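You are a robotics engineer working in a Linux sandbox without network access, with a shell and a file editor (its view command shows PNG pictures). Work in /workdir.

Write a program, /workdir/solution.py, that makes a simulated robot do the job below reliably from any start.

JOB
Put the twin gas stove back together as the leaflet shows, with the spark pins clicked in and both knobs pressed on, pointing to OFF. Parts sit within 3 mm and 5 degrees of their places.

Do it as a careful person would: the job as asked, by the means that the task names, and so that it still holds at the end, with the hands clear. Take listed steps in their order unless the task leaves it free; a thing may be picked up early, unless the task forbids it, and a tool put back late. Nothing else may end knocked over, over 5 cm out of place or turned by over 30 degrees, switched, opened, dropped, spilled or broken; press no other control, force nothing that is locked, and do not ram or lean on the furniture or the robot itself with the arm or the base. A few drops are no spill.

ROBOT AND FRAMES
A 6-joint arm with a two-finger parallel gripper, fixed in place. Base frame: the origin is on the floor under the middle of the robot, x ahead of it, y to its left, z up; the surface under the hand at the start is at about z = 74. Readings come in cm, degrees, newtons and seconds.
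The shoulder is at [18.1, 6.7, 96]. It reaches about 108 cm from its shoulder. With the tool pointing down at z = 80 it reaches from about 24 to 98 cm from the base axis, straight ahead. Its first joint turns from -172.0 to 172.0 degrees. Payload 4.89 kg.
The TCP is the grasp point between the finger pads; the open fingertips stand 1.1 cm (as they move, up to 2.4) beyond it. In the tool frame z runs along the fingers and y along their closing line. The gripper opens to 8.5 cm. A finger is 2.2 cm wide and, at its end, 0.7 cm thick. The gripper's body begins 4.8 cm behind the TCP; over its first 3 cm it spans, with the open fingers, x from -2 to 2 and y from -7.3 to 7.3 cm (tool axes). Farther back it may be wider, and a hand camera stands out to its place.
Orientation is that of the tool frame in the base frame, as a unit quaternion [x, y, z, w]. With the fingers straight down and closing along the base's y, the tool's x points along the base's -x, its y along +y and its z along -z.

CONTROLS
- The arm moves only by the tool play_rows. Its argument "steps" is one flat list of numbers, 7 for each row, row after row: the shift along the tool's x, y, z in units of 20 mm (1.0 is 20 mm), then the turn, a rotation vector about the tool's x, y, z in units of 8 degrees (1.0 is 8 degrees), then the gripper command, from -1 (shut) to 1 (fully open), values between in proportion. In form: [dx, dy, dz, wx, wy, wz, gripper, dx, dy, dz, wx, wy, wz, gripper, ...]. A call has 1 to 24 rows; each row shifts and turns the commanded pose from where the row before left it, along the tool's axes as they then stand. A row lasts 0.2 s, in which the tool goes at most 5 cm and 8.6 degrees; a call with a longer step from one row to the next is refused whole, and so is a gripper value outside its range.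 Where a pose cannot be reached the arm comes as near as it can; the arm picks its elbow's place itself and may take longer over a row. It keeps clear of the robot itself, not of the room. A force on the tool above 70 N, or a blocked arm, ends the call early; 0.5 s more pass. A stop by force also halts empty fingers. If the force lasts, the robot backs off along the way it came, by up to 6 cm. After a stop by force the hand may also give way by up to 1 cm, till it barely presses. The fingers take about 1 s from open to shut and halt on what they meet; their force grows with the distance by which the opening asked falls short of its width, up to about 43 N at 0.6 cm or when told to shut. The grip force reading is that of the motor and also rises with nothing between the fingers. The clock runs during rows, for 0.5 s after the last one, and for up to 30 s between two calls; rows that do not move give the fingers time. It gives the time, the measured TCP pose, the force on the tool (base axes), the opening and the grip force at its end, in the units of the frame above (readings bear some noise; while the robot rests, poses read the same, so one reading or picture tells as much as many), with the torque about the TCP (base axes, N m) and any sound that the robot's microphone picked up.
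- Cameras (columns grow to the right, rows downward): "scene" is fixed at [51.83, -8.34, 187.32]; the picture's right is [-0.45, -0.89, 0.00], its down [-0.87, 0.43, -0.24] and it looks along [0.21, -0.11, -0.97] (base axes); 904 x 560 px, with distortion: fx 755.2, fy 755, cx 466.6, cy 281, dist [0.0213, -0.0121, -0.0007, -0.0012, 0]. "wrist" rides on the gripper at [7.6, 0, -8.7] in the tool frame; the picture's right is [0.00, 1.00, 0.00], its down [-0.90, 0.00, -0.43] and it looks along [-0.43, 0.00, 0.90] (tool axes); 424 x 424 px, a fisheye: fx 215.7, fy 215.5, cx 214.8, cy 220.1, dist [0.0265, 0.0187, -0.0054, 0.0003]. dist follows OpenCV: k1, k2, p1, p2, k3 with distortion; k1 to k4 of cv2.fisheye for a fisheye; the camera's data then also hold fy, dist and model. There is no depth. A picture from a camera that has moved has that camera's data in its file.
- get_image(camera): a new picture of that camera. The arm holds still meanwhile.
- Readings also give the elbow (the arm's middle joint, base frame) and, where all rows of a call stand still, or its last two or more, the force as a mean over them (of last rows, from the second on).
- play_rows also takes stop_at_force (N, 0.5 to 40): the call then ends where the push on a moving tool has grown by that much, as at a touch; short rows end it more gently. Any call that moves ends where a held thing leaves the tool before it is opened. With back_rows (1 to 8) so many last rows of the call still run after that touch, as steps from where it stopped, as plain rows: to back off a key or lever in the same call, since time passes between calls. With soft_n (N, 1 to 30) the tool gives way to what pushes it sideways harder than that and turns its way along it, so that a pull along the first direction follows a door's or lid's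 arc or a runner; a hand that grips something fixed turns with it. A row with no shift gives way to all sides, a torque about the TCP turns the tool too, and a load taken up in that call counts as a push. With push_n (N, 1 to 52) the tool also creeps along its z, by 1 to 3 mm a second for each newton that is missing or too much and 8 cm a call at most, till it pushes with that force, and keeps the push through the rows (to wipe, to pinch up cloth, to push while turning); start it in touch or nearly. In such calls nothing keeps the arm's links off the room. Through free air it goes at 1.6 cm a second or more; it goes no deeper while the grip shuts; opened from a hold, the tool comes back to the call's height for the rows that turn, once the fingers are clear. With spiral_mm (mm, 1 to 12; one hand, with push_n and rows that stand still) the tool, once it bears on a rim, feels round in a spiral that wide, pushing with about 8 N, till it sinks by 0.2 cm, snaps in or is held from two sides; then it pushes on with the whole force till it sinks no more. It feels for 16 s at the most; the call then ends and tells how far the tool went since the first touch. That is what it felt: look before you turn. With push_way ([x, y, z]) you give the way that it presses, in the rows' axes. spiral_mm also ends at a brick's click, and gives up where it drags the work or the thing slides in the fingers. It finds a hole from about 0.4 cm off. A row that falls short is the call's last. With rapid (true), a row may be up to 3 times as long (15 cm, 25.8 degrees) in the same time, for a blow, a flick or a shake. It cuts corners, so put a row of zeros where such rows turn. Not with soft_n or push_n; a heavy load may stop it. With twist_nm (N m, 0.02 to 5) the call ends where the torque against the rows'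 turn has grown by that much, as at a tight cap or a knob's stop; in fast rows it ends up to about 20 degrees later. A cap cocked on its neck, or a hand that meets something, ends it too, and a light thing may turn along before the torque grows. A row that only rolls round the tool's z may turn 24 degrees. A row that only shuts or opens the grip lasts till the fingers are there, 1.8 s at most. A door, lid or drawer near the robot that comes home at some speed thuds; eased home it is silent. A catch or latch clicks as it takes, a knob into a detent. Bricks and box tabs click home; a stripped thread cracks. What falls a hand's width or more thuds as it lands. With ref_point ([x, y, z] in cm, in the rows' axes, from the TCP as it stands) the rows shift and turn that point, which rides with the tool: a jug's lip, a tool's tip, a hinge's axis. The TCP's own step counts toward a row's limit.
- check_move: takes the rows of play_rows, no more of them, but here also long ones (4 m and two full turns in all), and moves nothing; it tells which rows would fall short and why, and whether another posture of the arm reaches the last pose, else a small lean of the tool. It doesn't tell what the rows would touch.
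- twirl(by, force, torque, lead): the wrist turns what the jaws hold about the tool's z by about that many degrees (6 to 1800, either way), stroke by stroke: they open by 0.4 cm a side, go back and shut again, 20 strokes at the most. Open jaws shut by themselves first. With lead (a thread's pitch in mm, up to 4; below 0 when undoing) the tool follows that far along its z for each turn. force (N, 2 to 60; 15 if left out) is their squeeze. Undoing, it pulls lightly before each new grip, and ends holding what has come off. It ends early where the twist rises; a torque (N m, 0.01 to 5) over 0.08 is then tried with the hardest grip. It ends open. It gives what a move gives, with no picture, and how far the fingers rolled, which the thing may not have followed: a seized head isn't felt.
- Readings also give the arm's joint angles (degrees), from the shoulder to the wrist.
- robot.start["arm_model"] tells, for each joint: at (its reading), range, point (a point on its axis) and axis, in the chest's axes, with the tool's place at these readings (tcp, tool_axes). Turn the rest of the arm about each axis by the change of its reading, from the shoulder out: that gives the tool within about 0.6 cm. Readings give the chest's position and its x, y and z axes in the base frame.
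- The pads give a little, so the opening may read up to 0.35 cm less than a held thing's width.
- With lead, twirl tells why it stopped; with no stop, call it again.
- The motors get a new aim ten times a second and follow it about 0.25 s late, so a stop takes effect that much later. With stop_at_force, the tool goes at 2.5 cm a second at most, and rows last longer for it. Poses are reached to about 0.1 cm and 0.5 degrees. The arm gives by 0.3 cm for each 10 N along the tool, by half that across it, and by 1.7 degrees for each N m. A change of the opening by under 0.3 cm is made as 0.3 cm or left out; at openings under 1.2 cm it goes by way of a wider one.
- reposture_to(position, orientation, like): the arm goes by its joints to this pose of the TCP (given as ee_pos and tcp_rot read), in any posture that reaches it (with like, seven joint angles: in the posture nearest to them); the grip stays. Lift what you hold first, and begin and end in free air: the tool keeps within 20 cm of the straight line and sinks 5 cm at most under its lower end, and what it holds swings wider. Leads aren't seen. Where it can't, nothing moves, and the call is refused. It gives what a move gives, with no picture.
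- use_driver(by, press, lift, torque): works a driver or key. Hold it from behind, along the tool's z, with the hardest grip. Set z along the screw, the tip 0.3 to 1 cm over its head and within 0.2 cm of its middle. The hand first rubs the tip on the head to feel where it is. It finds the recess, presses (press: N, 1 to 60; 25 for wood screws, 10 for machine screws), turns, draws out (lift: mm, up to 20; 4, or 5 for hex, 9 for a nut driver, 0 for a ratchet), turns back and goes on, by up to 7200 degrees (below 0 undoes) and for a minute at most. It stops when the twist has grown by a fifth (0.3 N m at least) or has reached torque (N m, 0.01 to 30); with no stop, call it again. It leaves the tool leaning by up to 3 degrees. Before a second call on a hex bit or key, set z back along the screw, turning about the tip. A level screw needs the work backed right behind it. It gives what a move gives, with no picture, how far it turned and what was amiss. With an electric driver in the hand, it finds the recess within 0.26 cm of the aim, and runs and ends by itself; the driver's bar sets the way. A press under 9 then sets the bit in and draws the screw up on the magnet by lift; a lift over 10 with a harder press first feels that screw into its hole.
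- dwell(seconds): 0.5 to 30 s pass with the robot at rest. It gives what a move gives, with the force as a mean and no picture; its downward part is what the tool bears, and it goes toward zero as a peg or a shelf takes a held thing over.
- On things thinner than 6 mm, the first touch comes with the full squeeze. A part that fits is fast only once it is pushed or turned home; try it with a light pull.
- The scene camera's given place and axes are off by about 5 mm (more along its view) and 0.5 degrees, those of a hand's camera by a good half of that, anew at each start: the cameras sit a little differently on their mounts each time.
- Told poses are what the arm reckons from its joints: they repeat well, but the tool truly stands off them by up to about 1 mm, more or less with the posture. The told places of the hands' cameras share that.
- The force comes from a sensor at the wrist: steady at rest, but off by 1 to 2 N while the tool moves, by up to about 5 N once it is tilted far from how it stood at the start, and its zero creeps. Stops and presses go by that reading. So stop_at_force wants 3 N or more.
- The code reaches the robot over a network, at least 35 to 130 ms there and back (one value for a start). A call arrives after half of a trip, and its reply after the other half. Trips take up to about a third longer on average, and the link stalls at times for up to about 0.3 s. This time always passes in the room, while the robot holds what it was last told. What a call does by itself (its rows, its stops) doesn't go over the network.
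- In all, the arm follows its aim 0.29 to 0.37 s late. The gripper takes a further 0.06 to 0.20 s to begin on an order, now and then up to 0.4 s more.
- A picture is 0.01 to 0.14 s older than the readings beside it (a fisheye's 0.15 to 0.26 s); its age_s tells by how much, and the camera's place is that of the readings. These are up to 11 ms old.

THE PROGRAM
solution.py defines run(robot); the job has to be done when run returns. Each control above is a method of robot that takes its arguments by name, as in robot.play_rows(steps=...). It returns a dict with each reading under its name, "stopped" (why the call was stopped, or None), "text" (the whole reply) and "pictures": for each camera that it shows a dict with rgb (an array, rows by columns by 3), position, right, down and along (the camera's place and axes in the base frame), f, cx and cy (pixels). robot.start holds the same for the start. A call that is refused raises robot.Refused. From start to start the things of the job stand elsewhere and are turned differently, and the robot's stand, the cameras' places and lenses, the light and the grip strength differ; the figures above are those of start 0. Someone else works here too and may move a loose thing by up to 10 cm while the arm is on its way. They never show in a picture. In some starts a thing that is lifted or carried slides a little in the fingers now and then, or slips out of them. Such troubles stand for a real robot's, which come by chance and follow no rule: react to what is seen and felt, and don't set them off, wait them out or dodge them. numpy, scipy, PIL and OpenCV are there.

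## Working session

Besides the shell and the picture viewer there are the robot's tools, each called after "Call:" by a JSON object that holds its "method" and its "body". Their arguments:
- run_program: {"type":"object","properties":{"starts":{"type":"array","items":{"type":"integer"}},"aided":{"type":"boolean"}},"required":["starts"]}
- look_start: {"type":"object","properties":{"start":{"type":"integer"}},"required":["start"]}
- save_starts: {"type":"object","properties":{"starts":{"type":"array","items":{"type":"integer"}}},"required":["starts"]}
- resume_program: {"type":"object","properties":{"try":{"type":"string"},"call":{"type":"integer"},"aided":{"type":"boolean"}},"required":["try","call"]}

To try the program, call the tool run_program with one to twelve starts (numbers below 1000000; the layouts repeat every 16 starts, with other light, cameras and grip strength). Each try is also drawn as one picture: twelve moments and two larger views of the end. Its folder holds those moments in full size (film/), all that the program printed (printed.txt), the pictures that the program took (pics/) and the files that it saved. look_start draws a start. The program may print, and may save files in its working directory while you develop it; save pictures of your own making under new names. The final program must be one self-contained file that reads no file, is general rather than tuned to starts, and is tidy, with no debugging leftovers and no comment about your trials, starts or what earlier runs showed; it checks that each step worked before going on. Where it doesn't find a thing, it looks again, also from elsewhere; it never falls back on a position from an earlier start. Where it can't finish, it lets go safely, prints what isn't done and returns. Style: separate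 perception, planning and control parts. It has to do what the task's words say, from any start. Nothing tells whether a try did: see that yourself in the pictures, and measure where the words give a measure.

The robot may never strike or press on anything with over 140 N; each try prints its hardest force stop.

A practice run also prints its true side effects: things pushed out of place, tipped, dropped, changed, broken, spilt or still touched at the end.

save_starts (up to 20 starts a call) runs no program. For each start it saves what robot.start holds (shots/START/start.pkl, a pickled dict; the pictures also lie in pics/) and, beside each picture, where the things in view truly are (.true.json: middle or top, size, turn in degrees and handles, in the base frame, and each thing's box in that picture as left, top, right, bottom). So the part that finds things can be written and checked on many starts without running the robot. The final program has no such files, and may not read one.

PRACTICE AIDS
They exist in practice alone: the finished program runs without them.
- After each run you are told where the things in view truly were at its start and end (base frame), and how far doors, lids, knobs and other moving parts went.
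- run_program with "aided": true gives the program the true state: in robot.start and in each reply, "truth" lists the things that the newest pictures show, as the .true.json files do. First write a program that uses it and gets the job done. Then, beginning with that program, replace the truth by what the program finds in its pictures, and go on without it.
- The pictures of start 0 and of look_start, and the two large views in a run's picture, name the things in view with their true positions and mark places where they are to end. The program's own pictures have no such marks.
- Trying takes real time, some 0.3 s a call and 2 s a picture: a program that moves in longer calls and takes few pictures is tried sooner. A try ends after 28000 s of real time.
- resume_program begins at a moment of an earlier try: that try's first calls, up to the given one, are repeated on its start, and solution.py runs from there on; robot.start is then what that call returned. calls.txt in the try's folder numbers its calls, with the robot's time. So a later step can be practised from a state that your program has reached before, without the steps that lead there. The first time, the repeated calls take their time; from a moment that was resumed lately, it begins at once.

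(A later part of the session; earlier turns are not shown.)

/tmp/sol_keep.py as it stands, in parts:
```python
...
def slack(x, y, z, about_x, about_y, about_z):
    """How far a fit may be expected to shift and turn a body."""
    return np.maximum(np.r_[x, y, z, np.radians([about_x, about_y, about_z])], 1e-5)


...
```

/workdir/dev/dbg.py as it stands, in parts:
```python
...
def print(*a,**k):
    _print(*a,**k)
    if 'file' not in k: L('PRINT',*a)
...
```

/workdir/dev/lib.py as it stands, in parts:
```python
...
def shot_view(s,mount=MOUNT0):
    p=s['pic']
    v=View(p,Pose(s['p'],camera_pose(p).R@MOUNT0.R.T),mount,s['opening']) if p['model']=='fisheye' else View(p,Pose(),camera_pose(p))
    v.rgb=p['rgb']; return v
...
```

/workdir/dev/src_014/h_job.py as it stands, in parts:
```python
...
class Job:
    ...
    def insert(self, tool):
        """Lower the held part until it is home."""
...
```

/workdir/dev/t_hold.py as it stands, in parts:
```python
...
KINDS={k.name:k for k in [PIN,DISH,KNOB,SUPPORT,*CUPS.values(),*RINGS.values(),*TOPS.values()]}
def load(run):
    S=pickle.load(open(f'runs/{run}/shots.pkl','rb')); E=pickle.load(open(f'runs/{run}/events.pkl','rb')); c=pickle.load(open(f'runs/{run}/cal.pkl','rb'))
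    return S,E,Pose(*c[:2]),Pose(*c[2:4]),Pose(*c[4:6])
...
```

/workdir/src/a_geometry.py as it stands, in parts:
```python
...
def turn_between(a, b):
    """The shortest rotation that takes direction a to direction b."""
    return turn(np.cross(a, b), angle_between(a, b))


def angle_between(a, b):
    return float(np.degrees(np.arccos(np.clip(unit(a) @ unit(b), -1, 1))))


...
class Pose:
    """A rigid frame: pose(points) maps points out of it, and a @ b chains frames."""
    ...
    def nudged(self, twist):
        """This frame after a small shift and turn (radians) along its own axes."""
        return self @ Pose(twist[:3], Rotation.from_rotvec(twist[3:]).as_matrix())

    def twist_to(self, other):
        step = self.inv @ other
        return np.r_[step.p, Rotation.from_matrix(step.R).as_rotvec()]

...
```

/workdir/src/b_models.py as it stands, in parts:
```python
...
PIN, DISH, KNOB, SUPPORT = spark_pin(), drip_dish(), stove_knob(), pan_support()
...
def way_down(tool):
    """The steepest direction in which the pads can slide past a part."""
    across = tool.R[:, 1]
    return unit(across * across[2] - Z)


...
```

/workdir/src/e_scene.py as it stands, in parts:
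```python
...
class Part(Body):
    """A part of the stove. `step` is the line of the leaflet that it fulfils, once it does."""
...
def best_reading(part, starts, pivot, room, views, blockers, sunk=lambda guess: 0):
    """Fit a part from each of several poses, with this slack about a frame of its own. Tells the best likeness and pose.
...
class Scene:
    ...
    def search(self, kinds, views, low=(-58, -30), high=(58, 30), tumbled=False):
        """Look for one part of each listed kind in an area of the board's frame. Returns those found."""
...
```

```bash
cd /workdir && for d in runs/01[2-9]* runs/02[0-8]*; do [ -f $d/log.txt ] && awk -v d=${d#runs/} '/plan ====/{k=$0; sub(/.*==== /,"",k); sub(/ at .*/,"",k); h=""; c=""} / hold /{h=$0} /IN HAND CH/{c=c substr($0,index($0,"CHANGED")+8,22)} /touch/{t=$0; sub(/.*touch/,"",t); gsub(/[][]/,"",t); split(t,a," "); if(k !~ /support|pin|knob/ && a[3]>0.15) {print d,k,t,"CHG",c; print "     ",substr(h,14,140); p=1} else p=0; next} p&&/spiral/{s=$0; sub(/.*spiral_mm.: 4./,"",s); print "      ",substr(s,1,110)} p&&/seated|sight/{print "      ",substr($0,14,140); p=0}' $d/log.txt; done | sed 's/  */ /g'; for d in runs/029*; do awk -v d=$d '{if($2-t>11&&NR>60) printf "%s:%s(%.0f) ",d,$1,$2-t; t=$2}' $d/calls.txt; done
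```

```text
013_start5 0.06 -0.04 0.41 CHG 
 hold spark pin 0.59 slid [-0.57 -0. 0.29] [-0. 3.4 0. ] tilt 3.3 truth-est [ 0.17 -0.32 0.4 ] tilt 0 yaw -155.0
 seated spark pin 0.66 off [ 0.16 -0.32 -0.04] tilt 0.7 yaw -0.0 | vs seat truth-est [ 0.06 -0.21 0.03] tilt 7 yaw -155.0
013_start5 -0.02 0.03 0.6 CHG 
 hold spark pin 0.58 slid [-0.25 0. 0.1 ] [-0. 1.1 0. ] tilt 1.0 truth-est [-0.06 -0.23 0.2 ] tilt 1 yaw -155.0
 seated spark pin 0.60 off [ 0.03 -0.3 -0.01] tilt 2.0 yaw -0.0 | vs seat truth-est [-0.01 -0.05 0.03] tilt 1 yaw -156.0
013_start5 0.06 -0.04 0.28 CHG 
 hold large burner cup 0.50 slid [ 0. -0. 0.07] [ 0.1 -1.4 -0. ] tilt 1.5 truth-est [ 0.01 -0.11 0.16] tilt 1 yaw 175.0
 p [ 87.75 -13.55 84.79] F [ 0.2 1.5 -0.7] w 5.72 stopped in row 10: it sank and bears again, or is held fro
 [110 262s] spiralled [ 0.05 -0.06 -0.15] 
 seated large burner cup 0.68 off [ 0.07 -0.09 0.08] tilt 3.1 yaw 0.0 | vs seat truth-est [ 0.06 -0.03 -0.02] tilt 0 yaw 175.0
013_start5 -0. -0.03 0.47 CHG 
 hold stove knob 0.73 slid [-0.05 0. -0. ] [-0. 6.3 -0.2] tilt 6.3 truth-est [-0.04 -0.15 0.17] tilt 2 yaw -135.0
 seated stove knob 0.63 off [-0.02 0.02 -0.09] tilt 2.0 yaw -1.9 | vs seat truth-est [-0.07 -0.03 0.05] tilt 0 yaw -135.0
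013_start8 -0.07 0. 0.42 CHG 
 hold spark pin 0.55 slid [-0.45 0. 0.46] [ 0. 2.2 -0. ] tilt 1.9 truth-est [ 0.15 -0.37 0.44] tilt 0 yaw -155.0
 p [ 83.19 -15.96 85.5 ] F [-0.4 0.1 2.3] w 0.76 stopped in row 10: it sank and bears again, or is held fro
 seated spark pin 0.56 off [ 0.06 -0.26 0. ] tilt 3.5 yaw 0.1 | vs seat truth-est [-0.01 -0.09 -0.02] tilt 1 yaw -154.0
013_start8 0.01 0.01 0.71 CHG 
 hold spark pin 0.56 slid [-0.18 -0. -0.05] [-0. -0.2 0. ] tilt 0.5 truth-est [ 0.03 -0.08 -0.05] tilt 1 yaw -145.0
 seated spark pin 0.61 off [ 0.01 -0.11 0. ] tilt 4.8 yaw 0.1 | vs seat truth-est [-0.01 -0.01 -0.02] tilt 0 yaw -145.0
014_start32 -0.06 0.09 0.79 CHG 
 hold spark pin 0.62 slid [-0.27 0. 0.04] [ 0. -0.3 -0. ] tilt 0.9 truth-est [-0.07 -0.23 0.11] tilt 1 yaw -164.0
 seated spark pin 0.60 off [ 0.04 -0.12 -0.01] tilt 2.4 yaw 0.0 | vs seat truth-est [-0.13 -0.03 0.02] tilt 1 yaw -165.0
014_start32 -0.02 0.05 0.88 CHG 
 hold spark pin 0.43 slid [-0.29 0. 0.43] [ 0. -3.6 0. ] tilt 3.7 truth-est [-0.12 -0.33 0.48] tilt 1 yaw -175.0
 seated spark pin 0.48 off [-0.01 -0.39 -0.01] tilt 2.3 yaw 0.0 | vs seat truth-est [-0.06 0. 0.02] tilt 2 yaw -175.0
014_start32 0.06 0. 0.59 CHG [-0.01 -0.57 6.86] ti[ 0.1 0.03 -0.21] ti[-0.03 0.09 0.03] ti[ 0.06 0.17 -0.1 ] ti[ 0.1 0.11 -0.03] ti[-0.18 -0.13 -0.02] ti
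 hold stove knob 0.73 slid [-0.24 -0. 0.24] [-0. 1.4 0. ] tilt 1.3 truth-est [-0.13 0.06 0.25] tilt 0 yaw -135.0
 seated stove knob 0.70 off [ 0.02 0.02 -0.02] tilt 2.3 yaw -1.1 | vs seat truth-est [-0.04 -0.06 0.05] tilt 0 yaw -135.0
014_start33 -0.03 0.01 0.84 CHG 
 hold spark pin 0.41 slid [-0.15 -0. -0.17] [0. 3.5 0. ] tilt 3.3 truth-est [ 0.06 -0.14 -0.19] tilt 1 yaw -155.0
 seated spark pin 0.61 off [ 0.02 -0.23 -0. ] tilt 3.6 yaw -0.0 | vs seat truth-est [ 0.02 -0.04 -0.03] tilt 1 yaw -155.0
014_start33 0.01 0.03 0.88 CHG 
 hold spark pin 0.35 slid [ 0.4 -0. -0.01] [ -0. -11.4 0. ] tilt 11.8 truth-est [ 0.03 0.24 -0.01] tilt 1 yaw -135.0
 seated spark pin 0.45 off [-0.02 -0.19 -0. ] tilt 7.8 yaw 0.0 | vs seat truth-est [-0.05 -0.05 -0.03] tilt 0 yaw -135.0
014_start33 0.03 0.04 0.36 CHG 
 hold large burner cup 0.59 slid [-0.12 -0.01 0.04] [-0.2 -0.5 0.1] tilt 0.4 truth-est [ 0.01 -0.04 0.07] tilt 1 yaw -74.0
 p [ 80.5 -27.52 84.86] F [ 0.2 -0.8 1.1] w 5.79 stopped in row 10: it sank and bears again, or is held fro
 [110 255s] spiralled [-0.12 0.07 -0.07] 
 seated large burner cup 0.68 off [ 0.02 -0.1 0.04] tilt 2.5 yaw 0.0 | vs seat truth-est [-0.05 -0.08 -0.08] tilt 0 yaw -74.0
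014_start33 -0.08 0.05 1.03 CHG [-0.12 0. 0.28] ti
 hold stove knob 0.64 slid [-0.26 0. 0.5 ] [-0. 4.1 0.1] tilt 4.0 truth-est [-0. -0.13 0.14] tilt 0 yaw -135.0
 seated stove knob 0.65 off [ 0.02 0.01 -0.07] tilt 1.4 yaw -0.6 | vs seat truth-est [ 0.01 -0.01 -0. ] tilt 0 yaw -135.0
014_start34 -0.07 0.03 0.82 CHG 
 hold spark pin 0.51 slid [-0.14 0. -0.09] [-0. -0.1 0. ] tilt 0.2 truth-est [ 0.06 -0.05 -0.09] tilt 1 yaw -146.0
 seated spark pin 0.57 off [ 0.08 -0.33 -0.01] tilt 0.1 yaw -0.0 | vs seat truth-est [-0.01 -0.04 -0.05] tilt 1 yaw -146.0
014_start34 -0. -0.01 0.79 CHG 
 hold spark pin 0.43 slid [-0.28 -0. 0.09] [-0. 3.4 -0. ] tilt 3.5 truth-est [-0.03 -0.26 0.15] tilt 0 yaw -145.0
 seated spark pin 0.58 off [ 0.01 -0.36 -0.01] tilt 0.7 yaw 0.0 | vs seat truth-est [ 0.06 -0.04 -0.05] tilt 0 yaw -145.0
014_start35 -0.02 0.05 0.82 CHG 
 hold spark pin 0.64 slid [-0.17 0.01 -0.06] [0. 0.3 0. ] tilt 0.3 truth-est [ 0.1 -0.14 0.03] tilt 1 yaw -154.0
 seated spark pin 0.62 off [ 0.05 -0.1 -0. ] tilt 2.9 yaw 0.1 | vs seat truth-est [ 0.06 -0.1 0.02] tilt 0 yaw -154.0
014_start35 -0.04 0. 0.63 CHG 
 hold spark pin 0.50 slid [-0.27 0. -0.09] [ 0. 1.1 -0. ] tilt 1.1 truth-est [ 0.07 -0.12 -0.01] tilt 0 yaw -145.0
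 seated spark pin 0.67 off [ 0.01 -0.04 -0. ] tilt 1.6 yaw 0.0 | vs seat truth-est [ 0.07 -0.06 0.02] tilt 3 yaw -144.0
014_start35 0.05 -0.01 0.17 CHG 
 hold drip dish 0.68 slid [ 0.11 -0.03 0.29] [ 0.9 -0.5 -0.1] tilt 1.0 truth-est [0.11 0.04 0.13] tilt 1 yaw -149.0
 seated drip dish 0.49 off [-0.08 0.27 -0.21] tilt 7.6 yaw 0.0 | vs seat truth-est [ 0.2 -0.07 -0.02] tilt 0 yaw -150.0
014_start36 0.04 0.02 0.6 CHG 
 hold spark pin 0.40 slid [-0.57 0. -0.08] [ 0. 9.4 -0. ] tilt 9.0 truth-est [ 0.03 -0.32 -0.1 ] tilt 1 yaw -166.0
 seated spark pin 0.64 off [ 0.09 -0.27 -0.02] tilt 5.1 yaw 0.0 | vs seat truth-est [-0.06 0.07 -0.04] tilt 4 yaw -166.0
014_start36 0.06 -0.05 0.63 CHG [-0.08 0.04 -0.04] ti[-0.02 -0.02 -0.02] ti
 hold spark pin 0.51 slid [ 0.34 0. -0.01] [ 0. -13.5 0. ] tilt 13.7 truth-est [0.06 0.32 0. ] tilt 1 yaw -154.0
 seated spark pin 0.69 off [-0.04 -0.03 0. ] tilt 2.2 yaw -0.0 | vs seat truth-est [ 0.01 0.09 -0.04] tilt 5 yaw -155.0
014_start36 0.02 0.03 0.16 CHG [-0.08 0.04 -0.04] ti[-0.02 -0.02 -0.02] ti[-0.08 -0.05 0.33] ti[-0.06 -0.08 0.17] ti
 hold drip dish 0.68 slid [ 0.01 -0.06 0.19] [ 0.4 -0.5 0.4] tilt 0.6 truth-est [-0.03 0.01 0.02] tilt 1 yaw -67.0
 seated drip dish 0.56 off [0.03 0.01 0.09] tilt 0.5 yaw 0.0 | vs seat truth-est [ 0.01 0.04 -0.08] tilt 0 yaw -67.0
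014_start36 -0. -0.06 0.43 CHG [-0.08 0.04 -0.04] ti[-0.02 -0.02 -0.02] ti[-0.08 -0.05 0.33] ti[-0.06 -0.08 0.17] ti[-0.09 -0.1 0.11] ti[-0.04 -0.03 -0.09] ti[-0.03 0.06 0.09] ti
 hold small burner cup 0.66 slid [-0.08 0. 0.06] [-0.1 -0.6 -0. ] tilt 0.6 truth-est [-0. -0.04 0.04] tilt 1 yaw -66.0
 p [ 62.15 -38.88 85.17] F [ 0.9 -0.7 0.8] w 4.36 stopped in row 10: it sank and bears again, or is held fro
 [124 281s] spiralled [-0.07 0.03 -0.03] 
 seated small burner cup 0.73 off [ 0.02 -0.08 -0.02] tilt 1.8 yaw -0.1 | vs seat truth-est [ 0.01 -0.02 -0.09] tilt 0 yaw -64.0
014_start38 0.05 -0.03 0.71 CHG [-0.03 0.05 -0.04] ti
 hold spark pin 0.56 slid [-0.16 0. -0.12] [-0. 0.7 0. ] tilt 0.6 truth-est [-0.02 -0.04 -0.13] tilt 1 yaw -104.0
 seated spark pin 0.61 off [-0.02 0.01 0.01] tilt 1.3 yaw -0.0 | vs seat truth-est [-0.07 0.06 -0.04] tilt 5 yaw -103.0
014_start38 0.02 0.03 0.81 CHG [-0.03 0.05 -0.04] ti
 hold spark pin 0.58 slid [-0.16 -0. -0.12] [0. 0.3 0. ] tilt 0.6 truth-est [ 0.03 -0.14 -0.06] tilt 0 yaw -154.0
 seated spark pin 0.63 off [-0.01 -0.02 0. ] tilt 2.6 yaw -0.1 | vs seat truth-est [-0.07 0.01 -0.04] tilt 2 yaw -154.0
014_start38 0.03 0. 0.41 CHG [-0.03 0.05 -0.04] ti[ 0.13 -0.09 0.33] ti[ 0.11 -0.03 0.13] ti
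 hold large burner cup 0.54 slid [-0.08 -0.01 -0.03] [-0.2 -1.5 0. ] tilt 1.5 truth-est [ 0.04 -0.1 0.07] tilt 1 yaw 165.0
 p [84.07 -9.96 84.85] F [ 0.1 -0.4 -0.5] w 5.8 stopped in row 10: it sank and bears again, or is held from tw
 [110 249s] spiralled [-0.12 0.02 -0.09] 
 seated large burner cup 0.63 off [ 0.02 -0.11 0.04] tilt 1.7 yaw -0.0 | vs seat truth-est [ 0.01 -0.12 -0.09] tilt 0 yaw 165.0
014_start38 0.02 0.02 1.12 CHG [-0.03 0.05 -0.04] ti[ 0.13 -0.09 0.33] ti[ 0.11 -0.03 0.13] ti[0.07 0.01 0.5 ] tilt 
 hold stove knob 0.60 slid [-0.15 -0. 0.67] [ 0. -2.5 -0.1] tilt 2.3 truth-est [-0.01 -0.24 0.17] tilt 0 yaw -135.0
 seated stove knob 0.60 off [ 0.04 0.08 -0.1 ] tilt 3.1 yaw 1.7 | vs seat truth-est [-0.05 -0.04 -0.02] tilt 0 yaw -135.0
014_start38 -0.04 -0.01 0.5 CHG [-0.03 0.05 -0.04] ti[ 0.13 -0.09 0.33] ti[ 0.11 -0.03 0.13] ti[0.07 0.01 0.5 ] tilt [ 0.08 -0.02 0.43] ti
 hold stove knob 0.59 slid [-0.12 -0.01 0.6 ] [ 0. -2.7 -0.4] tilt 2.8 truth-est [ 0. -0.23 0.25] tilt 0 yaw -135.0
 seated stove knob 0.63 off [-0.01 0.08 -0.1 ] tilt 2.7 yaw -1.9 | vs seat truth-est [ 0.02 -0.03 -0.02] tilt 0 yaw -135.0
016_start37 large flame ring -0.07 0.03 0.16 CHG 
 hold large flame ring 0.74 slid [ 0.17 0.01 -0.22] [-0. 0.6 0.1] tilt 0.6 truth-est [-0.2 0.07 -0.25] tilt 0 yaw 166.0
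 seated large flame ring 2 0.71 off [-0.04 0.08 -0.02] tilt 0.3 yaw 0.0 | vs seat truth-est [-0.09 0.05 -0.13] tilt 0 yaw 166.0
016_start37 small flame ring -0.07 0.02 0.22 CHG 
 hold small flame ring 0.78 slid [ 0.16 0.01 -0.21] [ 0. 0.3 -0. ] tilt 0.2 truth-est [-0.1 0.19 -0.25] tilt 0 yaw 15.0
 p [ 72.96 -28.15 86.61] F [-12.4 -10.1 8.3] w 4.25 49.4 
 seated small flame ring 2 0.73 off [-0.14 -0.02 -0.03] tilt 0.2 yaw -0.0 | vs seat truth-est [-0.15 -0.08 -0.13] tilt 0 yaw 15.0
016_start41 small flame ring -0.07 0.04 0.19 CHG [-0.22 -0.02 0.23] ti
 hold small flame ring 0.74 slid [ 0.27 0. -0.38] [ 0. -1. 0.] tilt 1.1 truth-est [ 0.06 0.2 -0.24] tilt 2 yaw -158.0
 seated small flame ring 2 0.76 off [ 0.05 0.11 -0.03] tilt 0.2 yaw 0.0 | vs seat truth-est [ 0.08 0.06 -0.11] tilt 0 yaw -158.0
016_start42 large burner cup 0.03 -0.01 0.38 CHG 
 hold large burner cup 0.69 slid [ 0. 0. -0.02] [-0.2 -0.8 0. ] tilt 0.8 truth-est [0.06 0.05 0.07] tilt 0 yaw -60.0
 p [ 69.93 -16.97 84.84] F [0.5 1.4 0.6] w 5.77 47.9 stopped in row 10: it sank and bears again, or is held f
 seated large burner cup 2 0.68 off [ 0.06 -0.05 -0. ] tilt 0.6 yaw -0.0 | vs seat truth-est [ 0.07 0.06 -0.03] tilt 0 yaw -60.0
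016_start42 small burner cup 0.04 -0.06 0.42 CHG 
 hold small burner cup 0.75 slid [-0. 0.01 -0. ] [ 0.2 -0.4 0. ] tilt 0.6 truth-est [-0. -0.02 0.04] tilt 1 yaw -64.0
 p [ 55.05 -31.76 85.11] F [ 1. -0.3 0.9] w 4.32 47.3 stopped in row 10: it sank and bears again, or is hel
 seated small burner cup 2 0.69 off [ 0.03 -0.05 -0.02] tilt 0.3 yaw 0.0 | vs seat truth-est [ 0.07 -0.02 -0.03] tilt 0 yaw -62.0
016_start44 drip dish 0.03 -0.04 0.25 CHG 
 hold drip dish 0.67 slid [-0. 0.11 0.09] [-1.6 0.1 -0.1] tilt 1.9 truth-est [-0.05 -0.1 0.08] tilt 2 yaw 53.0
 p [ 79.78 -11.58 83.88] F [ 1.6 -0.1 -0.2] w 0.44 39.6 stopped in row 10: it sank and bears again, or is hel
 seated drip dish 2 0.68 off [ 0.05 -0.05 -0. ] tilt 0.1 yaw 0.0 | vs seat truth-est [ 0.02 -0.14 -0.04] tilt 0 yaw 52.0
017_start46 small flame ring -0.04 0.06 0.21 CHG 
 hold small flame ring 0.82 slid [ 0.16 0. -0.24] [0. 0.1 0. ] tilt 0.3 truth-est [ 0.02 0.15 -0.28] tilt 0 yaw 79.0
 p [ 55.28 -31.89 86.56] F [-1.7 -0.9 6.6] w 4.24 38.0 
 seated small flame ring 2 0.77 off [-0.01 -0. -0.04] tilt 0.2 yaw 0.0 | vs seat truth-est [-0.03 -0.02 -0.11] tilt 0 yaw 86.0
017_start53 small burner cup -0. -0.02 0.21 CHG 
 hold small burner cup 0.68 slid [0.1 0.01 0.09] [-0.1 -0.9 0. ] tilt 1.1 truth-est [ 0.01 0.01 -0.12] tilt 2 yaw -44.0
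 p [ 72.91 -28.31 85.33] F [-8.9 0.9 10.9] w 4.32 41.8 
 seated small burner cup 2 0.64 off [-0.01 -0. -0.02] tilt 0.4 yaw -0.0 | vs seat truth-est [-0.05 0.01 -0.07] tilt 0 yaw -44.0
021_start57 small flame ring -0.09 0.01 0.21 CHG [-0.19 -0.03 0.27] ti
 hold small flame ring 0.77 slid [ 0.34 0. -0.36] [-0. -0.8 0. ] tilt 0.8 truth-est [ 0.01 0.12 -0.26] tilt 1 yaw -145.0
 p [ 69.5 -38.94 86.6 ] F [-2.2 -1.3 6.6] w 4.29 38.1 
 seated small flame ring 2 0.72 off [-0.08 0.04 -0.04] tilt 0.3 yaw 0.0 | vs seat truth-est [-0.05 0.03 -0.11] tilt 0 yaw -148.0
025_start58 small flame ring -0.06 0.04 0.36 CHG 
 hold small flame ring 0.63 slid [0.23 0. 0.14] [0. 0.3 0. ] tilt 0.3 truth-est [-0.06 0.18 -0.36] tilt 1 yaw -60.0
 p [ 54.92 -31.9 86.96] F [1.4 2.8 6. ] w 4.23 39.2 
 seated small flame ring 2 0.73 off [ 0.06 -0.04 -0.04] tilt 0.3 yaw -0.0 | vs seat truth-est [-0.05 -0.06 -0.04] tilt 0 yaw -58.0
025_start60 large burner cup -0.02 0.01 0.37 CHG 
 hold large burner cup 0.61 slid [ 0.05 -0.03 -0.11] [ 0.3 -2.8 -0. ] tilt 2.8 truth-est [-0.04 -0.06 0.1 ] tilt 3 yaw -42.0
 p [ 77.08 -17.02 84.76] F [-0.6 0.4 0. ] w 5.81 36.1 stopped in row 10: it sank and bears again, or is hel
 seated large burner cup 2 0.67 off [-0. -0.04 -0.01] tilt 0.6 yaw -0.0 | vs seat truth-est [ 0.02 -0.17 0.04] tilt 0 yaw -42.0
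025_start60 small burner cup -0.02 0.03 0.65 CHG 
 hold small burner cup 0.64 slid [-0.06 -0.01 0.02] [ 0.4 -0.4 -0.2] tilt 0.7 truth-est [-0.04 -0.07 0. ] tilt 2 yaw -24.0
 p [ 61.71 -31.47 84.93] F [-1.1 -0.1 -0.4] w 4.35 36.2 stopped in row 10: it sank and bears again, or is hel
 seated small burner cup 2 0.67 off [0.01 0.01 0. ] tilt 0.2 yaw -0.0 | vs seat truth-est [-0.05 -0.01 0.04] tilt 0 yaw -24.0
025_start61 large flame ring 0.09 0.01 0.18 CHG [-0.06 -0.03 0.1 ] ti
 hold large flame ring 0.81 slid [ 0.27 0.01 -0.22] [-0. 3.8 -0.3] tilt 21.8 truth-est [-0.04 0.1 -0.14] tilt 25 yaw -33.0
 sight large flame ring 0.92 [-32.48 -11.76 0.8 ] tilt 0 truth-est [ 0.03 -0.1 -0.03] tilt 0 yaw -30.0
026_start62 large burner top -0.02 -0.06 0.55 CHG 
 hold large burner top 0.57 slid [ 0.02 -0.01 -0.01] [ 0. -0.3 -0. ] tilt 0.6 truth-est [0. 0.08 0.02] tilt 0 yaw -127.0
 p [ 70. -16.96 88.14] F [-2.8 -0.4 8.3] w 5.29 38.8 
 seated large burner top 2 0.58 off [-0.18 -0.13 0.58] tilt 13.0 yaw -2.0 | vs seat truth-est [ 0. -0. 0.58] tilt 0 yaw -127.0
026_start62 large burner top 0.02 0.01 0.55 CHG 
 hold large burner top 0.55 slid [ 0.03 -0.01 0. ] [ 0.1 -0.3 -0. ] tilt 0.2 truth-est [-0.02 -0.03 0.02] tilt 1 yaw -114.0
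 p [ 70.02 -17.02 88.16] F [0. 0.7 5.8] w 5.41 38.6 
 seated large burner top 2 0.54 off [-0.18 -0.08 0.67] tilt 19.2 yaw -4.4 | vs seat truth-est [ 0. -0. 0.58] tilt 0 yaw -115.0
026_start62 small burner top 0.04 -0.04 0.32 CHG 
 hold small burner top 0.79 slid [-0.04 -0.01 0.1 ] [ 0. 1.9 -0. ] tilt 1.6 truth-est [0.03 0.07 0.32] tilt 180 yaw -176.0
 p [ 55.25 -31.91 88.2 ] F [-1. 0.8 7.3] w 3.96 39.6 
 seated small burner top 2 0.74 off [0.03 0.18 0.05] tilt 5.0 yaw 0.4 | vs seat truth-est [0. 0.23 0.48] tilt 180 yaw -176.0
026_start63 small burner cup 0.05 -0. 0.79 CHG [ 0.38 0.09 -0.18] ti
 hold small burner cup 0.73 slid [-0.19 -0. 0.26] [-0. -2.3 -0. ] tilt 2.4 truth-est [ 0.01 -0.4 -0.15] tilt 2 yaw -140.0
 p [ 65.01 -34.73 85.01] F [0.6 1. 1.1] w 4.32 44.7 stopped in row 10: it sank and bears again, or is held f
 seated small burner cup 2 0.68 off [-0.03 -0.03 0.02] tilt 0.2 yaw -0.0 | vs seat truth-est [-0.09 -0.13 -0.16] tilt 0 yaw -141.0
026_start63 small flame ring -0.05 0.06 0.2 CHG [-0.09 0.09 0.35] ti
 hold small flame ring 0.73 slid [ 0.2 0.01 -0.28] [ 0. -0.4 -0. ] tilt 0.7 truth-est [-0.07 0.13 -0.37] tilt 1 yaw 82.0
 p [ 65.8 -35.52 86.62] F [ 4.9 -5.9 6. ] w 4.4 44.4 
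 seated small flame ring 2 0.78 off [ 0.07 -0.11 -0.05] tilt 0.3 yaw -0.0 | vs seat truth-est [-0.02 -0.2 -0.17] tilt 0 yaw 84.0
026_start64 small burner cup -0.03 -0.06 0.84 CHG [ 0.26 0.05 -0.33] ti
 hold small burner cup 0.67 slid [-0.31 0. 0.37] [ 0. -0.3 0. ] tilt 0.4 truth-est [ 0.05 -0.4 0.06] tilt 1 yaw -113.0
 p [ 75.49 -38.27 84.83] F [ 1.8 -3.6 0.1] w 4.32 40.4 stopped in row 10: it sank and bears again, or is hel
 seated small burner cup 2 0.65 off [-0.04 -0.04 -0.01] tilt 0.2 yaw -0.0 | vs seat truth-est [-0.04 -0.12 -0.1 ] tilt 0 yaw -113.0
runs/029_start65:210(17) runs/029_start69:163(20) 
```

```bash
cd /workdir && cat dev/t_hold.py; for d in runs/01[6-7]* runs/02[1-8]*; do [ -f $d/log.txt ] && grep -H "  hold " $d/log.txt; done | sed 's/  */ /g; s/runs.//; s/.log.txt//' | python -c "
import sys,re,numpy as np,collections
G=collections.defaultdict(list)
for l in sys.stdin:
    m=re.search(r'hold (.*?) (\d\.\d+) slid \[(.*?)\] \[(.*?)\] tilt (\S+) truth-est \[(.*?)\]',l)
    if not m: continue
    f=lambda s:np.array(s.split(),float)
    G[m[1]].append((l[:11],f(m[3]),f(m[4]),f(m[6]),float(m[2])))
for k,v in G.items():
    print(k,len(v),'err sd',np.array([r[3] for r in v]).std(0).round(2),'mean',np.array([r[3] for r in v]).mean(0).round(2))
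    for r in v:
        if np.linalg.norm(r[1])>.19 or np.linalg.norm(r[3][:2])>.17: print('    ',r[0],r[4],r[1],r[2][:2],'err',r[3])
"
```

```text
import sys; sys.path.insert(0,'/workdir/dev')
from lib import *
KINDS={k.name:k for k in [PIN,DISH,KNOB,SUPPORT,*CUPS.values(),*RINGS.values(),*TOPS.values()]}
def load(run):
    S=pickle.load(open(f'runs/{run}/shots.pkl','rb')); E=pickle.load(open(f'runs/{run}/events.pkl','rb')); c=pickle.load(open(f'runs/{run}/cal.pkl','rb'))
    return S,E,Pose(*c[:2]),Pose(*c[2:4]),Pose(*c[4:6])
if __name__=='__main__':
    ims=[]
    for run in sys.argv[2:]:
        S,E,M,ST,BD=load(run)
        for e in E:
            if e[0]=='hold' and sys.argv[1] in e[1]:
                v=shot_view(S[e[3]],M); k=KINDS[e[1]]; b=Body(k.shape,v.hand@Pose(*e[4]).inv)
                half=int(max(45,k.width*27)); sc=520/(2*half)
                ims+= [overlay(v,[],sc,b.centre,half),overlay(v,[b],sc,b.centre,half)]
    ims=[cv2.resize(i,(520,520)) for i in ims]
    rows=[np.hstack(ims[i:i+4]+[np.zeros_like(ims[0])]*(4-len(ims[i:i+4]))) for i in range(0,len(ims),4)]
    cv2.imwrite('v/a.png',np.vstack(rows)[...,::-1])
drip dish 38 err sd [0.07 0.06 0.13] mean [ 0.   -0.02  0.  ]
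     025_start58 0.62 [-0.02  0.04  0.05] [-2.4  0.8] err [-0.17 -0.07  0.18]
large burner cup 20 err sd [0.05 0.06 0.06] mean [-0.   -0.06  0.  ]
small burner cup 18 err sd [0.05 0.12 0.06] mean [-0.01 -0.08 -0.01]
     026_start63 0.73 [-0.19 -0.    0.26] [-0.  -2.3] err [ 0.01 -0.4  -0.15]
     026_start64 0.67 [-0.31  0.    0.37] [ 0.  -0.3] err [ 0.05 -0.4   0.06]
large flame ring 23 err sd [0.08 0.06 0.16] mean [-0.03  0.04  0.01]
     016_start37 0.74 [ 0.17  0.01 -0.22] [-0.   0.6] err [-0.2   0.07 -0.25]
     016_start44 0.72 [ 0.21  0.   -0.2 ] [-0.   0.4] err [-0.07  0.06 -0.09]
     017_start40 0.71 [0.08 0.01 0.56] [-0.  -0.5] err [-0.02  0.1  -0.14]
     025_start61 0.81 [ 0.27  0.01 -0.22] [-0.   3.8] err [-0.04  0.1  -0.14]
     026_start62 0.56 [-0.46 -0.02  0.46] [-0.  -0.7] err [-0.06  0.14  0.48]
     028_start62 0.64 [-0.36 -0.    0.6 ] [ 0.1 12.2] err [-0.3  -0.06  0.49]
small flame ring 22 err sd [0.06 0.07 0.13] mean [-0.    0.08 -0.11]
     016_start37 0.78 [ 0.16  0.01 -0.21] [0.  0.3] err [-0.1   0.19 -0.25]
     016_start41 0.74 [ 0.27  0.   -0.38] [ 0. -1.] err [ 0.06  0.2  -0.24]
     017_start46 0.82 [ 0.16  0.   -0.24] [0.  0.1] err [ 0.02  0.15 -0.28]
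     021_start57 0.77 [ 0.34  0.   -0.36] [-0.  -0.8] err [ 0.01  0.12 -0.26]
     025_start58 0.63 [0.23 0.   0.14] [0.  0.3] err [-0.06  0.18 -0.36]
     025_start61 0.75 [ 0.16  0.01 -0.15] [-0.  -1.1] err [ 0.05  0.06 -0.08]
     025_start61 0.76 [ 0.22  0.02 -0.2 ] [-0. -1.] err [ 0.02  0.08 -0.16]
     025_start61 0.81 [ 0.19  0.02 -0.14] [-0.  -0.8] err [ 0.02  0.01 -0.09]
     026_start62 0.73 [ 0.21 -0.02 -0.26] [ 0.  -0.7] err [-0.05  0.2  -0.21]
     026_start63 0.73 [ 0.2   0.01 -0.28] [ 0.  -0.4] err [-0.07  0.13 -0.37]
large burner top 22 err sd [0.04 0.05 0.06] mean [-0.   -0.01 -0.  ]
     026_start62 0.75 [-0.15 -0.   -0.19] [0.  6.6] err [-0.01 -0.06  0.  ]
     026_start62 0.72 [-0.09 -0.01 -0.24] [0.  6.8] err [-0.01  0.01 -0.07]
small burner top 22 err sd [0.05 0.06 0.15] mean [-0.01 -0.04  0.1 ]
     016_start44 0.77 [ 0.    0.01 -0.  ] [-0.   0.2] err [-0.06 -0.17  0.08]
     025_start61 0.87 [-0.09  0.01  0.19] [-0.   1.7] err [ 0.08 -0.05  0.31]
pan support 34 err sd [0.05 0.05 0.07] mean [ 0.01 -0.03 -0.06]
```

```bash
cd /workdir && cat > dev/t_h3.py <<'E'
import sys; sys.path.insert(0,'/workdir/dev')
from t_hold import *
out=[]
for d in sorted(glob.glob('runs/01[67]_*')+glob.glob('runs/02[1-8]_*'))[int(sys.argv[1])::2]:
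    try: S,E,M,ST,BD=load(d[5:])
    except Exception: continue
    for e in E:
        if e[0]=='hold' and S[e[3]]['truth']:
            k=KINDS[e[1]]; s=S[e[3]]; c=(Pose(s['p'],s['R'])@Pose(*e[4]).inv)(k.shape.centre); T=[t for t in s['truth'] if t['name']==k.name]
            if T:
                t=min(T,key=lambda t:np.linalg.norm(c-t['centre']))
                if t['tilt']<60: out.append((d[5:],e[1],s,e[4],e[5],(M.p,M.R),np.array(t['centre']),t['tilt']))
pickle.dump(out,open(f'/tmp/holds{sys.argv[1]}.pkl','wb')); print(len(out))
E
python dev/t_h3.py 0 & python dev/t_h3.py 1; wait; rm -f v/a.png; python dev/t_hold.py "small flame" 016_start37 017_start46 025_start58 016_start42
```

```text
110
81
```

View /workdir/v/a.png

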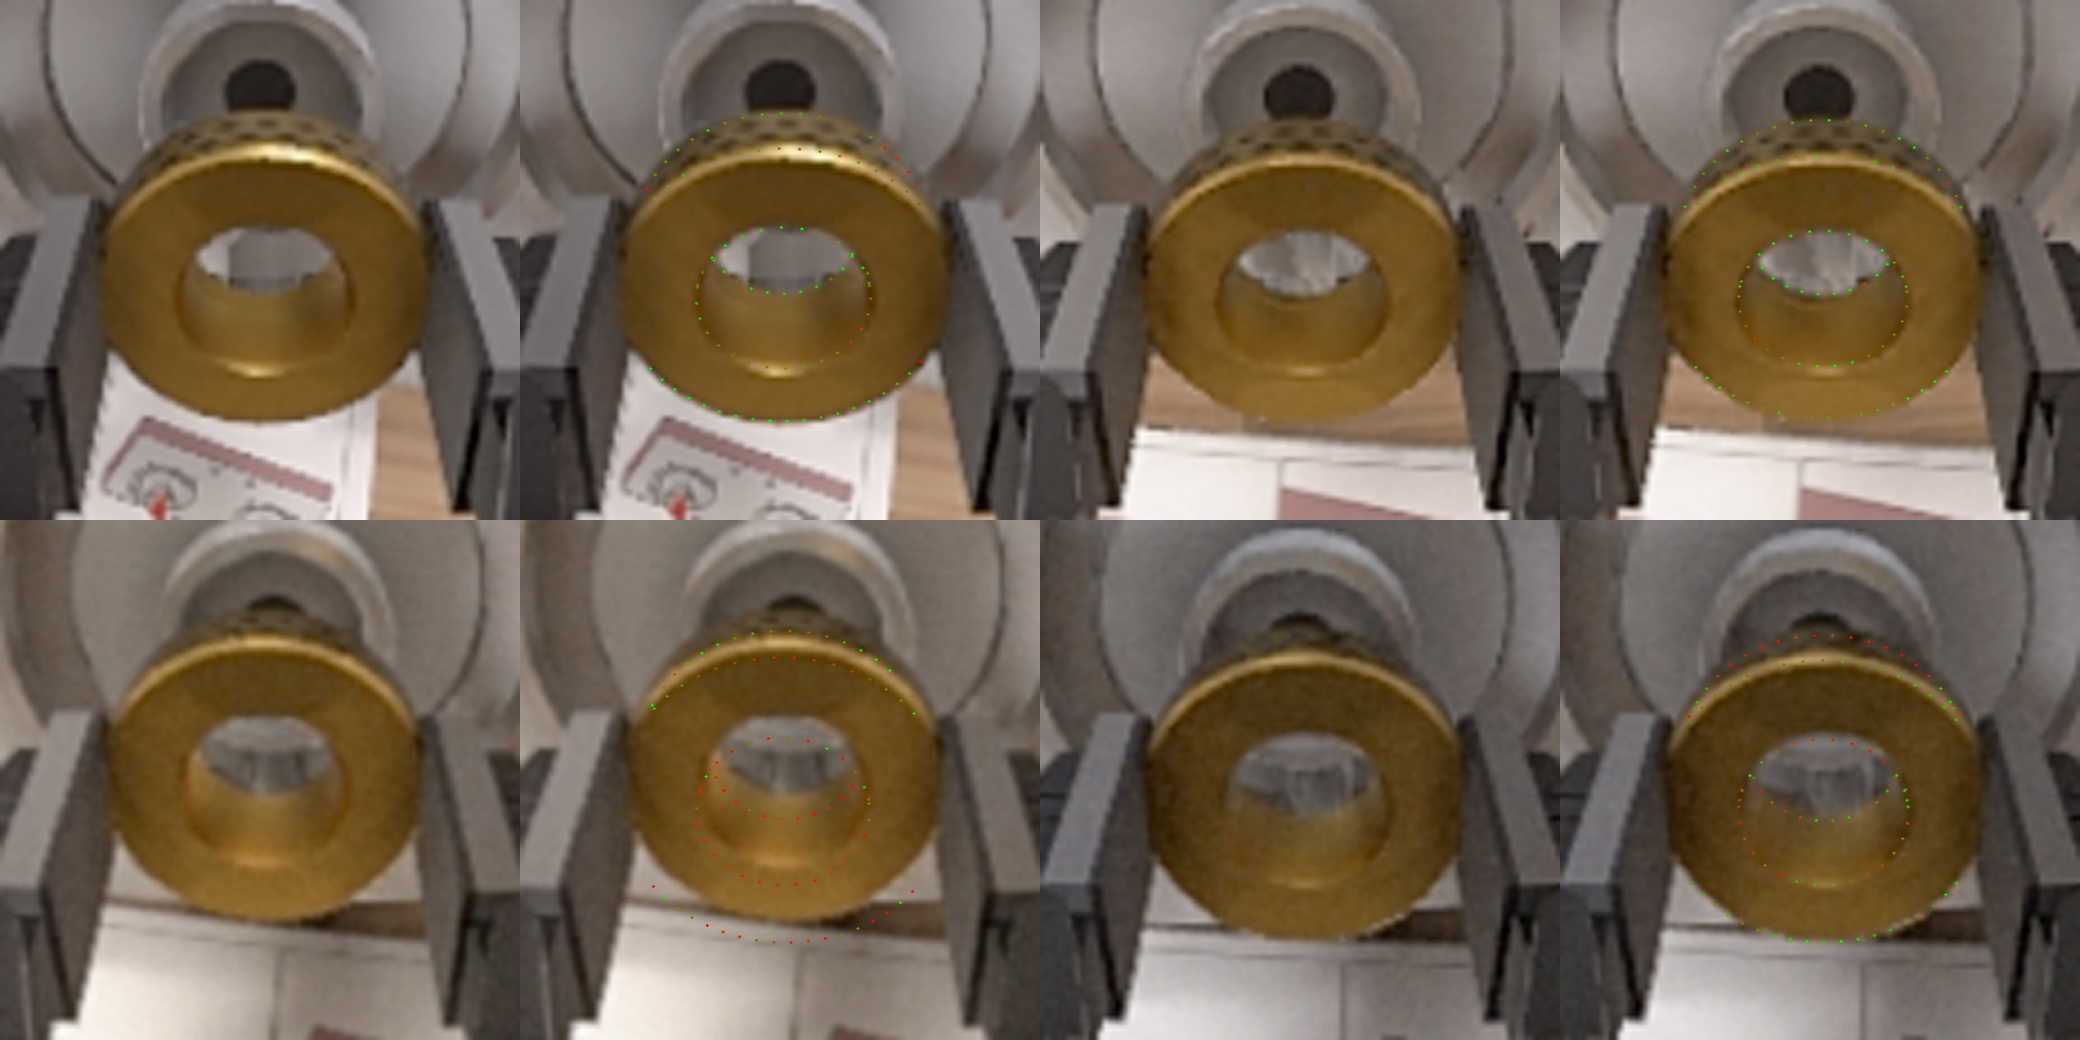

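```bash
cd /workdir && cat > dev/t_h4.py <<'E'
import sys; sys.path.insert(0,'/workdir/dev')
from t_hold import *
D=pickle.load(open(f'/tmp/holds{sys.argv[1]}.pkl','rb')); out=[]
for run,name,s,hold,pc,M,c,tilt in D:
    kind=KINDS[name]; view=shot_view(s,Pose(*M)); part=Part(kind,view.hand@Pose(*hold).inv); rock=3*(kind is DISH)
    pivot=Pose(pc,part.pose.R.T@turn_between(view.hand.axis,way_down(view.hand))@view.hand.R)
    rooms=[slack(0.04,0.03,0.04,0.5,0.5,0.5),slack(0.04,0.03,0.45,rock,0.5,0.5),slack(0.04,0.03,0.45,rock,8,1),slack(0.5,0.03,0.45,rock,8,1)]
    R=[]
    for room in rooms:
        wide=np.diag(room)[room>slack(.25,.25,.25,4.5,4.5,4.5)]; rr=[]
        for tw in [np.zeros(6),*wide,*-wide]:
            sc,pose=best_reading(part,[(part.pose@pivot).nudged(tw)@pivot.inv],pivot,room,[view],[])
            rr.append((sc,(part.pose@pivot).twist_to(pose@pivot),c-pose(kind.shape.centre),np.linalg.norm(pose(kind.shape.centre)-part.centre),angle_between(pose.axis,part.pose.axis),pose.tilt-tilt))
        R.append(rr)
    out.append((run,name,c-part.centre,part.pose.tilt-tilt,R))
pickle.dump(out,open(f'/tmp/hr{sys.argv[1]}.pkl','wb'))
E
python dev/t_h4.py 0 & python dev/t_h4.py 1; wait; cat > dev/t_h5.py <<'E'
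import pickle,numpy as np
np.set_printoptions(precision=2,suppress=True)
D=pickle.load(open('/tmp/hr0.pkl','rb'))+pickle.load(open('/tmp/hr1.pkl','rb'))
def ev(rooms,pen,show=False):
    E=[]
    for run,name,e0,t0,R in D:
        best=(-1,)
        for i in rooms:
            r=max(((x[0]-pen(x[1]),)+x[1:] for x in R[i]),key=lambda x:x[0])
            if r[0]>best[0]+.05: best=r
        e,t=(best[2],best[5]) if (best[3]>.2 or best[4]>3) and best[0]>.4 else (e0,t0)
        E.append((np.hypot(*e[:2]),abs(e[2]),abs(t)))
        if show and (E[-1][0]>.18 or E[-1][1]>.2 or abs(t)>4): print('   ',run,name,'e0',e0,f'{t0:.0f}','->',e,f'{t:.0f} s {best[0]:.2f}',best[1][:3])
    E=np.array(E); print(rooms,'rms',np.sqrt((E**2).mean(0)),'xy>.18',(E[:,0]>.18).sum(),'xy>.25',(E[:,0]>.25).sum(),'z>.2',(E[:,1]>.2).sum(),'tilt>4',(E[:,2]>4).sum())
ev((0,1,3),lambda t:0)
ev((0,1,2),lambda t:0)
for k in (1.5,2.5,4): ev((0,1,3),lambda t:.4*max(k*abs(t[0])-.15,0))
ev((0,1,2,3),lambda t:.4*max(2.5*abs(t[0])-.15,0))
ev((0,1,2,3),lambda t:.4*max(2*max(abs(t[0]),-t[2])-.15,0),True)
E
python dev/t_h5.py
```

```text
(0, 1, 3) rms [0.11 0.11 0.88] xy>.18 14 xy>.25 3 z>.2 14 tilt>4 1
(0, 1, 2) rms [0.1  0.1  0.95] xy>.18 9 xy>.25 1 z>.2 8 tilt>4 2
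(0, 1, 3) rms [0.1  0.09 0.88] xy>.18 9 xy>.25 1 z>.2 7 tilt>4 1
(0, 1, 3) rms [0.1  0.09 0.85] xy>.18 9 xy>.25 1 z>.2 5 tilt>4 1
(0, 1, 3) rms [0.1  0.09 1.03] xy>.18 9 xy>.25 1 z>.2 5 tilt>4 3
(0, 1, 2, 3) rms [0.1  0.09 0.81] xy>.18 9 xy>.25 1 z>.2 5 tilt>4 1
    016_start37 drip dish e0 [ 0.03  0.22 -0.25] -1 -> [ 0.03  0.22 -0.25] -1 s 0.71 [-0.    0.08  0.05]
    016_start41 drip dish e0 [-0.2   0.01 -0.11] -0 -> [-0.2   0.01 -0.11] -0 s 0.70 [ 0.04 -0.05  0.04]
    017_start40 drip dish e0 [ 0.1   0.07 -0.24] -1 -> [ 0.1   0.07 -0.24] -1 s 0.61 [-0.02  0.08  0.06]
    017_start46 drip dish e0 [ 0.12 -0.18 -0.14] -1 -> [ 0.12 -0.18 -0.14] -1 s 0.71 [-0.05 -0.06  0.04]
    017_start46 drip dish e0 [ 0.2  -0.03 -0.09] 0 -> [ 0.2  -0.03 -0.09] 0 s 0.71 [-0.06  0.07  0.03]
    017_start53 small burner cup e0 [-0.07  0.04 -0.21] -2 -> [-0.07  0.04 -0.21] -2 s 0.66 [0.1  0.01 0.09]
    021_start57 small flame ring e0 [-0.16  0.15  0.1 ] -1 -> [-0.16  0.15  0.1 ] -1 s 0.61 [ 0.01  0.01 -0.03]
    025_start61 large flame ring e0 [-0.18 -0.03  0.07] 1 -> [-0.18 -0.03  0.07] 1 s 0.68 [ 0.14  0.   -0.05]
    025_start61 small flame ring e0 [-0.19  0.04  0.05] 0 -> [-0.19  0.04  0.05] 0 s 0.74 [ 0.1   0.01 -0.01]
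    025_start61 pan support e0 [-0.31 -0.09 -0.52] -5 -> [-0.08 -0.09 -0.23] -2 s 0.75 [0.1  0.01 0.06]
    026_start63 small burner cup e0 [-0.02  0.04 -0.2 ] -2 -> [-0.02  0.04 -0.2 ] -2 s 0.68 [-0.08  0.01  0.01]
    016_start39 drip dish e0 [-0.26  0.02  0.06] -1 -> [-0.26  0.02  0.06] -1 s 0.58 [ 0.05 -0.04  0.03]
    016_start44 small burner top e0 [-0.07  0.18  0.08] -1 -> [-0.07  0.18  0.08] -1 s 0.77 [ 0.    0.01 -0.  ]
    026_start62 drip dish e0 [ 0.16  0.07 -0.61] -5 -> [ 0.16  0.07 -0.61] -5 s 0.37 [-0.02  0.03  0.01]
    026_start62 large burner top e0 [ 0.08 -0.    0.17] -6 -> [ 0.08 -0.    0.17] -6 s 0.59 [-0.01 -0.01 -0.03]
(0, 1, 2, 3) rms [0.1  0.09 0.91] xy>.18 9 xy>.25 1 z>.2 6 tilt>4 2
```

```bash
cd /workdir && for d in runs/01[7]* runs/02[1-8]*; do [ -f $d/log.txt ] && grep -H "  seated " $d/log.txt; done | sed 's/  */ /g; s/runs.//; s/.log.txt//' | python -c "
import sys,re,numpy as np,collections
np.set_printoptions(precision=2,suppress=True,linewidth=170)
G=collections.defaultdict(list)
for l in sys.stdin:
    m=re.search(r'seated (.*?) (\d) (\d\.\d+) off \[(.*?)\] tilt (\S+) yaw (\S+) . vs seat truth-est \[(.*?)\] tilt (\d+)',l)
    if not m: continue
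    f=lambda s:np.array(s.split(),float)
    if np.linalg.norm(f(m[7]))<.35 and int(m[8])<4: G[m[1]].append((np.hypot(*f(m[4])[:2]),np.hypot(*(f(m[4])-f(m[7]))[:2]),abs(f(m[4])[2]),float(m[5]),float(m[3])))
for k,v in G.items():
    v=np.array(v); print(f'{k:17s}',len(v),'xy',np.sort(v[:,0])[-5:],'err rms %.2f'%np.sqrt((v[:,1]**2).mean()),'z',np.sort(v[:,2])[-3:],'tilt',np.sort(v[:,3])[-3:],'score',np.sort(v[:,4])[:2])
"
```

```text
spark pin         14 xy [0.05 0.07 0.09 0.1  0.2 ] err rms 0.09 z [0.03 0.03 0.14] tilt [2.9 3.9 7. ] score [0.36 0.39]
drip dish         76 xy [0.08 0.08 0.09 0.09 0.09] err rms 0.07 z [0.05 0.05 0.05] tilt [0.6 0.6 0.7] score [0.55 0.58]
large burner cup  19 xy [0.06 0.07 0.07 0.08 0.08] err rms 0.08 z [0.03 0.04 0.05] tilt [0.5 0.6 0.6] score [0.6  0.62]
small burner cup  14 xy [0.06 0.06 0.06 0.06 0.08] err rms 0.07 z [0.03 0.03 0.04] tilt [0.4 0.4 0.5] score [0.6  0.64]
large flame ring  16 xy [0.08 0.08 0.08 0.09 0.12] err rms 0.09 z [0.07 0.07 0.1 ] tilt [0.5 0.5 0.6] score [0.66 0.68]
small flame ring  17 xy [0.1  0.12 0.12 0.13 0.13] err rms 0.07 z [0.1  0.11 0.12] tilt [4.7 4.9 5.1] score [0.66 0.67]
large burner top  29 xy [0.07 0.08 0.08 0.08 0.08] err rms 0.07 z [0.06 0.08 0.08] tilt [2.5 3.8 4. ] score [0.59 0.61]
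small burner top  28 xy [0.08 0.09 0.09 0.1  0.12] err rms 0.09 z [0.17 0.17 0.22] tilt [3.1 3.5 3.5] score [0.67 0.68]
stove knob        26 xy [0.03 0.03 0.03 0.04 0.04] err rms 0.08 z [0.02 0.02 0.02] tilt [0.2 0.2 0.2] score [0.66 0.67]
pan support       51 xy [0.12 0.12 0.13 0.14 0.14] err rms 0.07 z [0.04 0.04 0.06] tilt [0.3 0.3 0.3] score [0.75 0.78]
```

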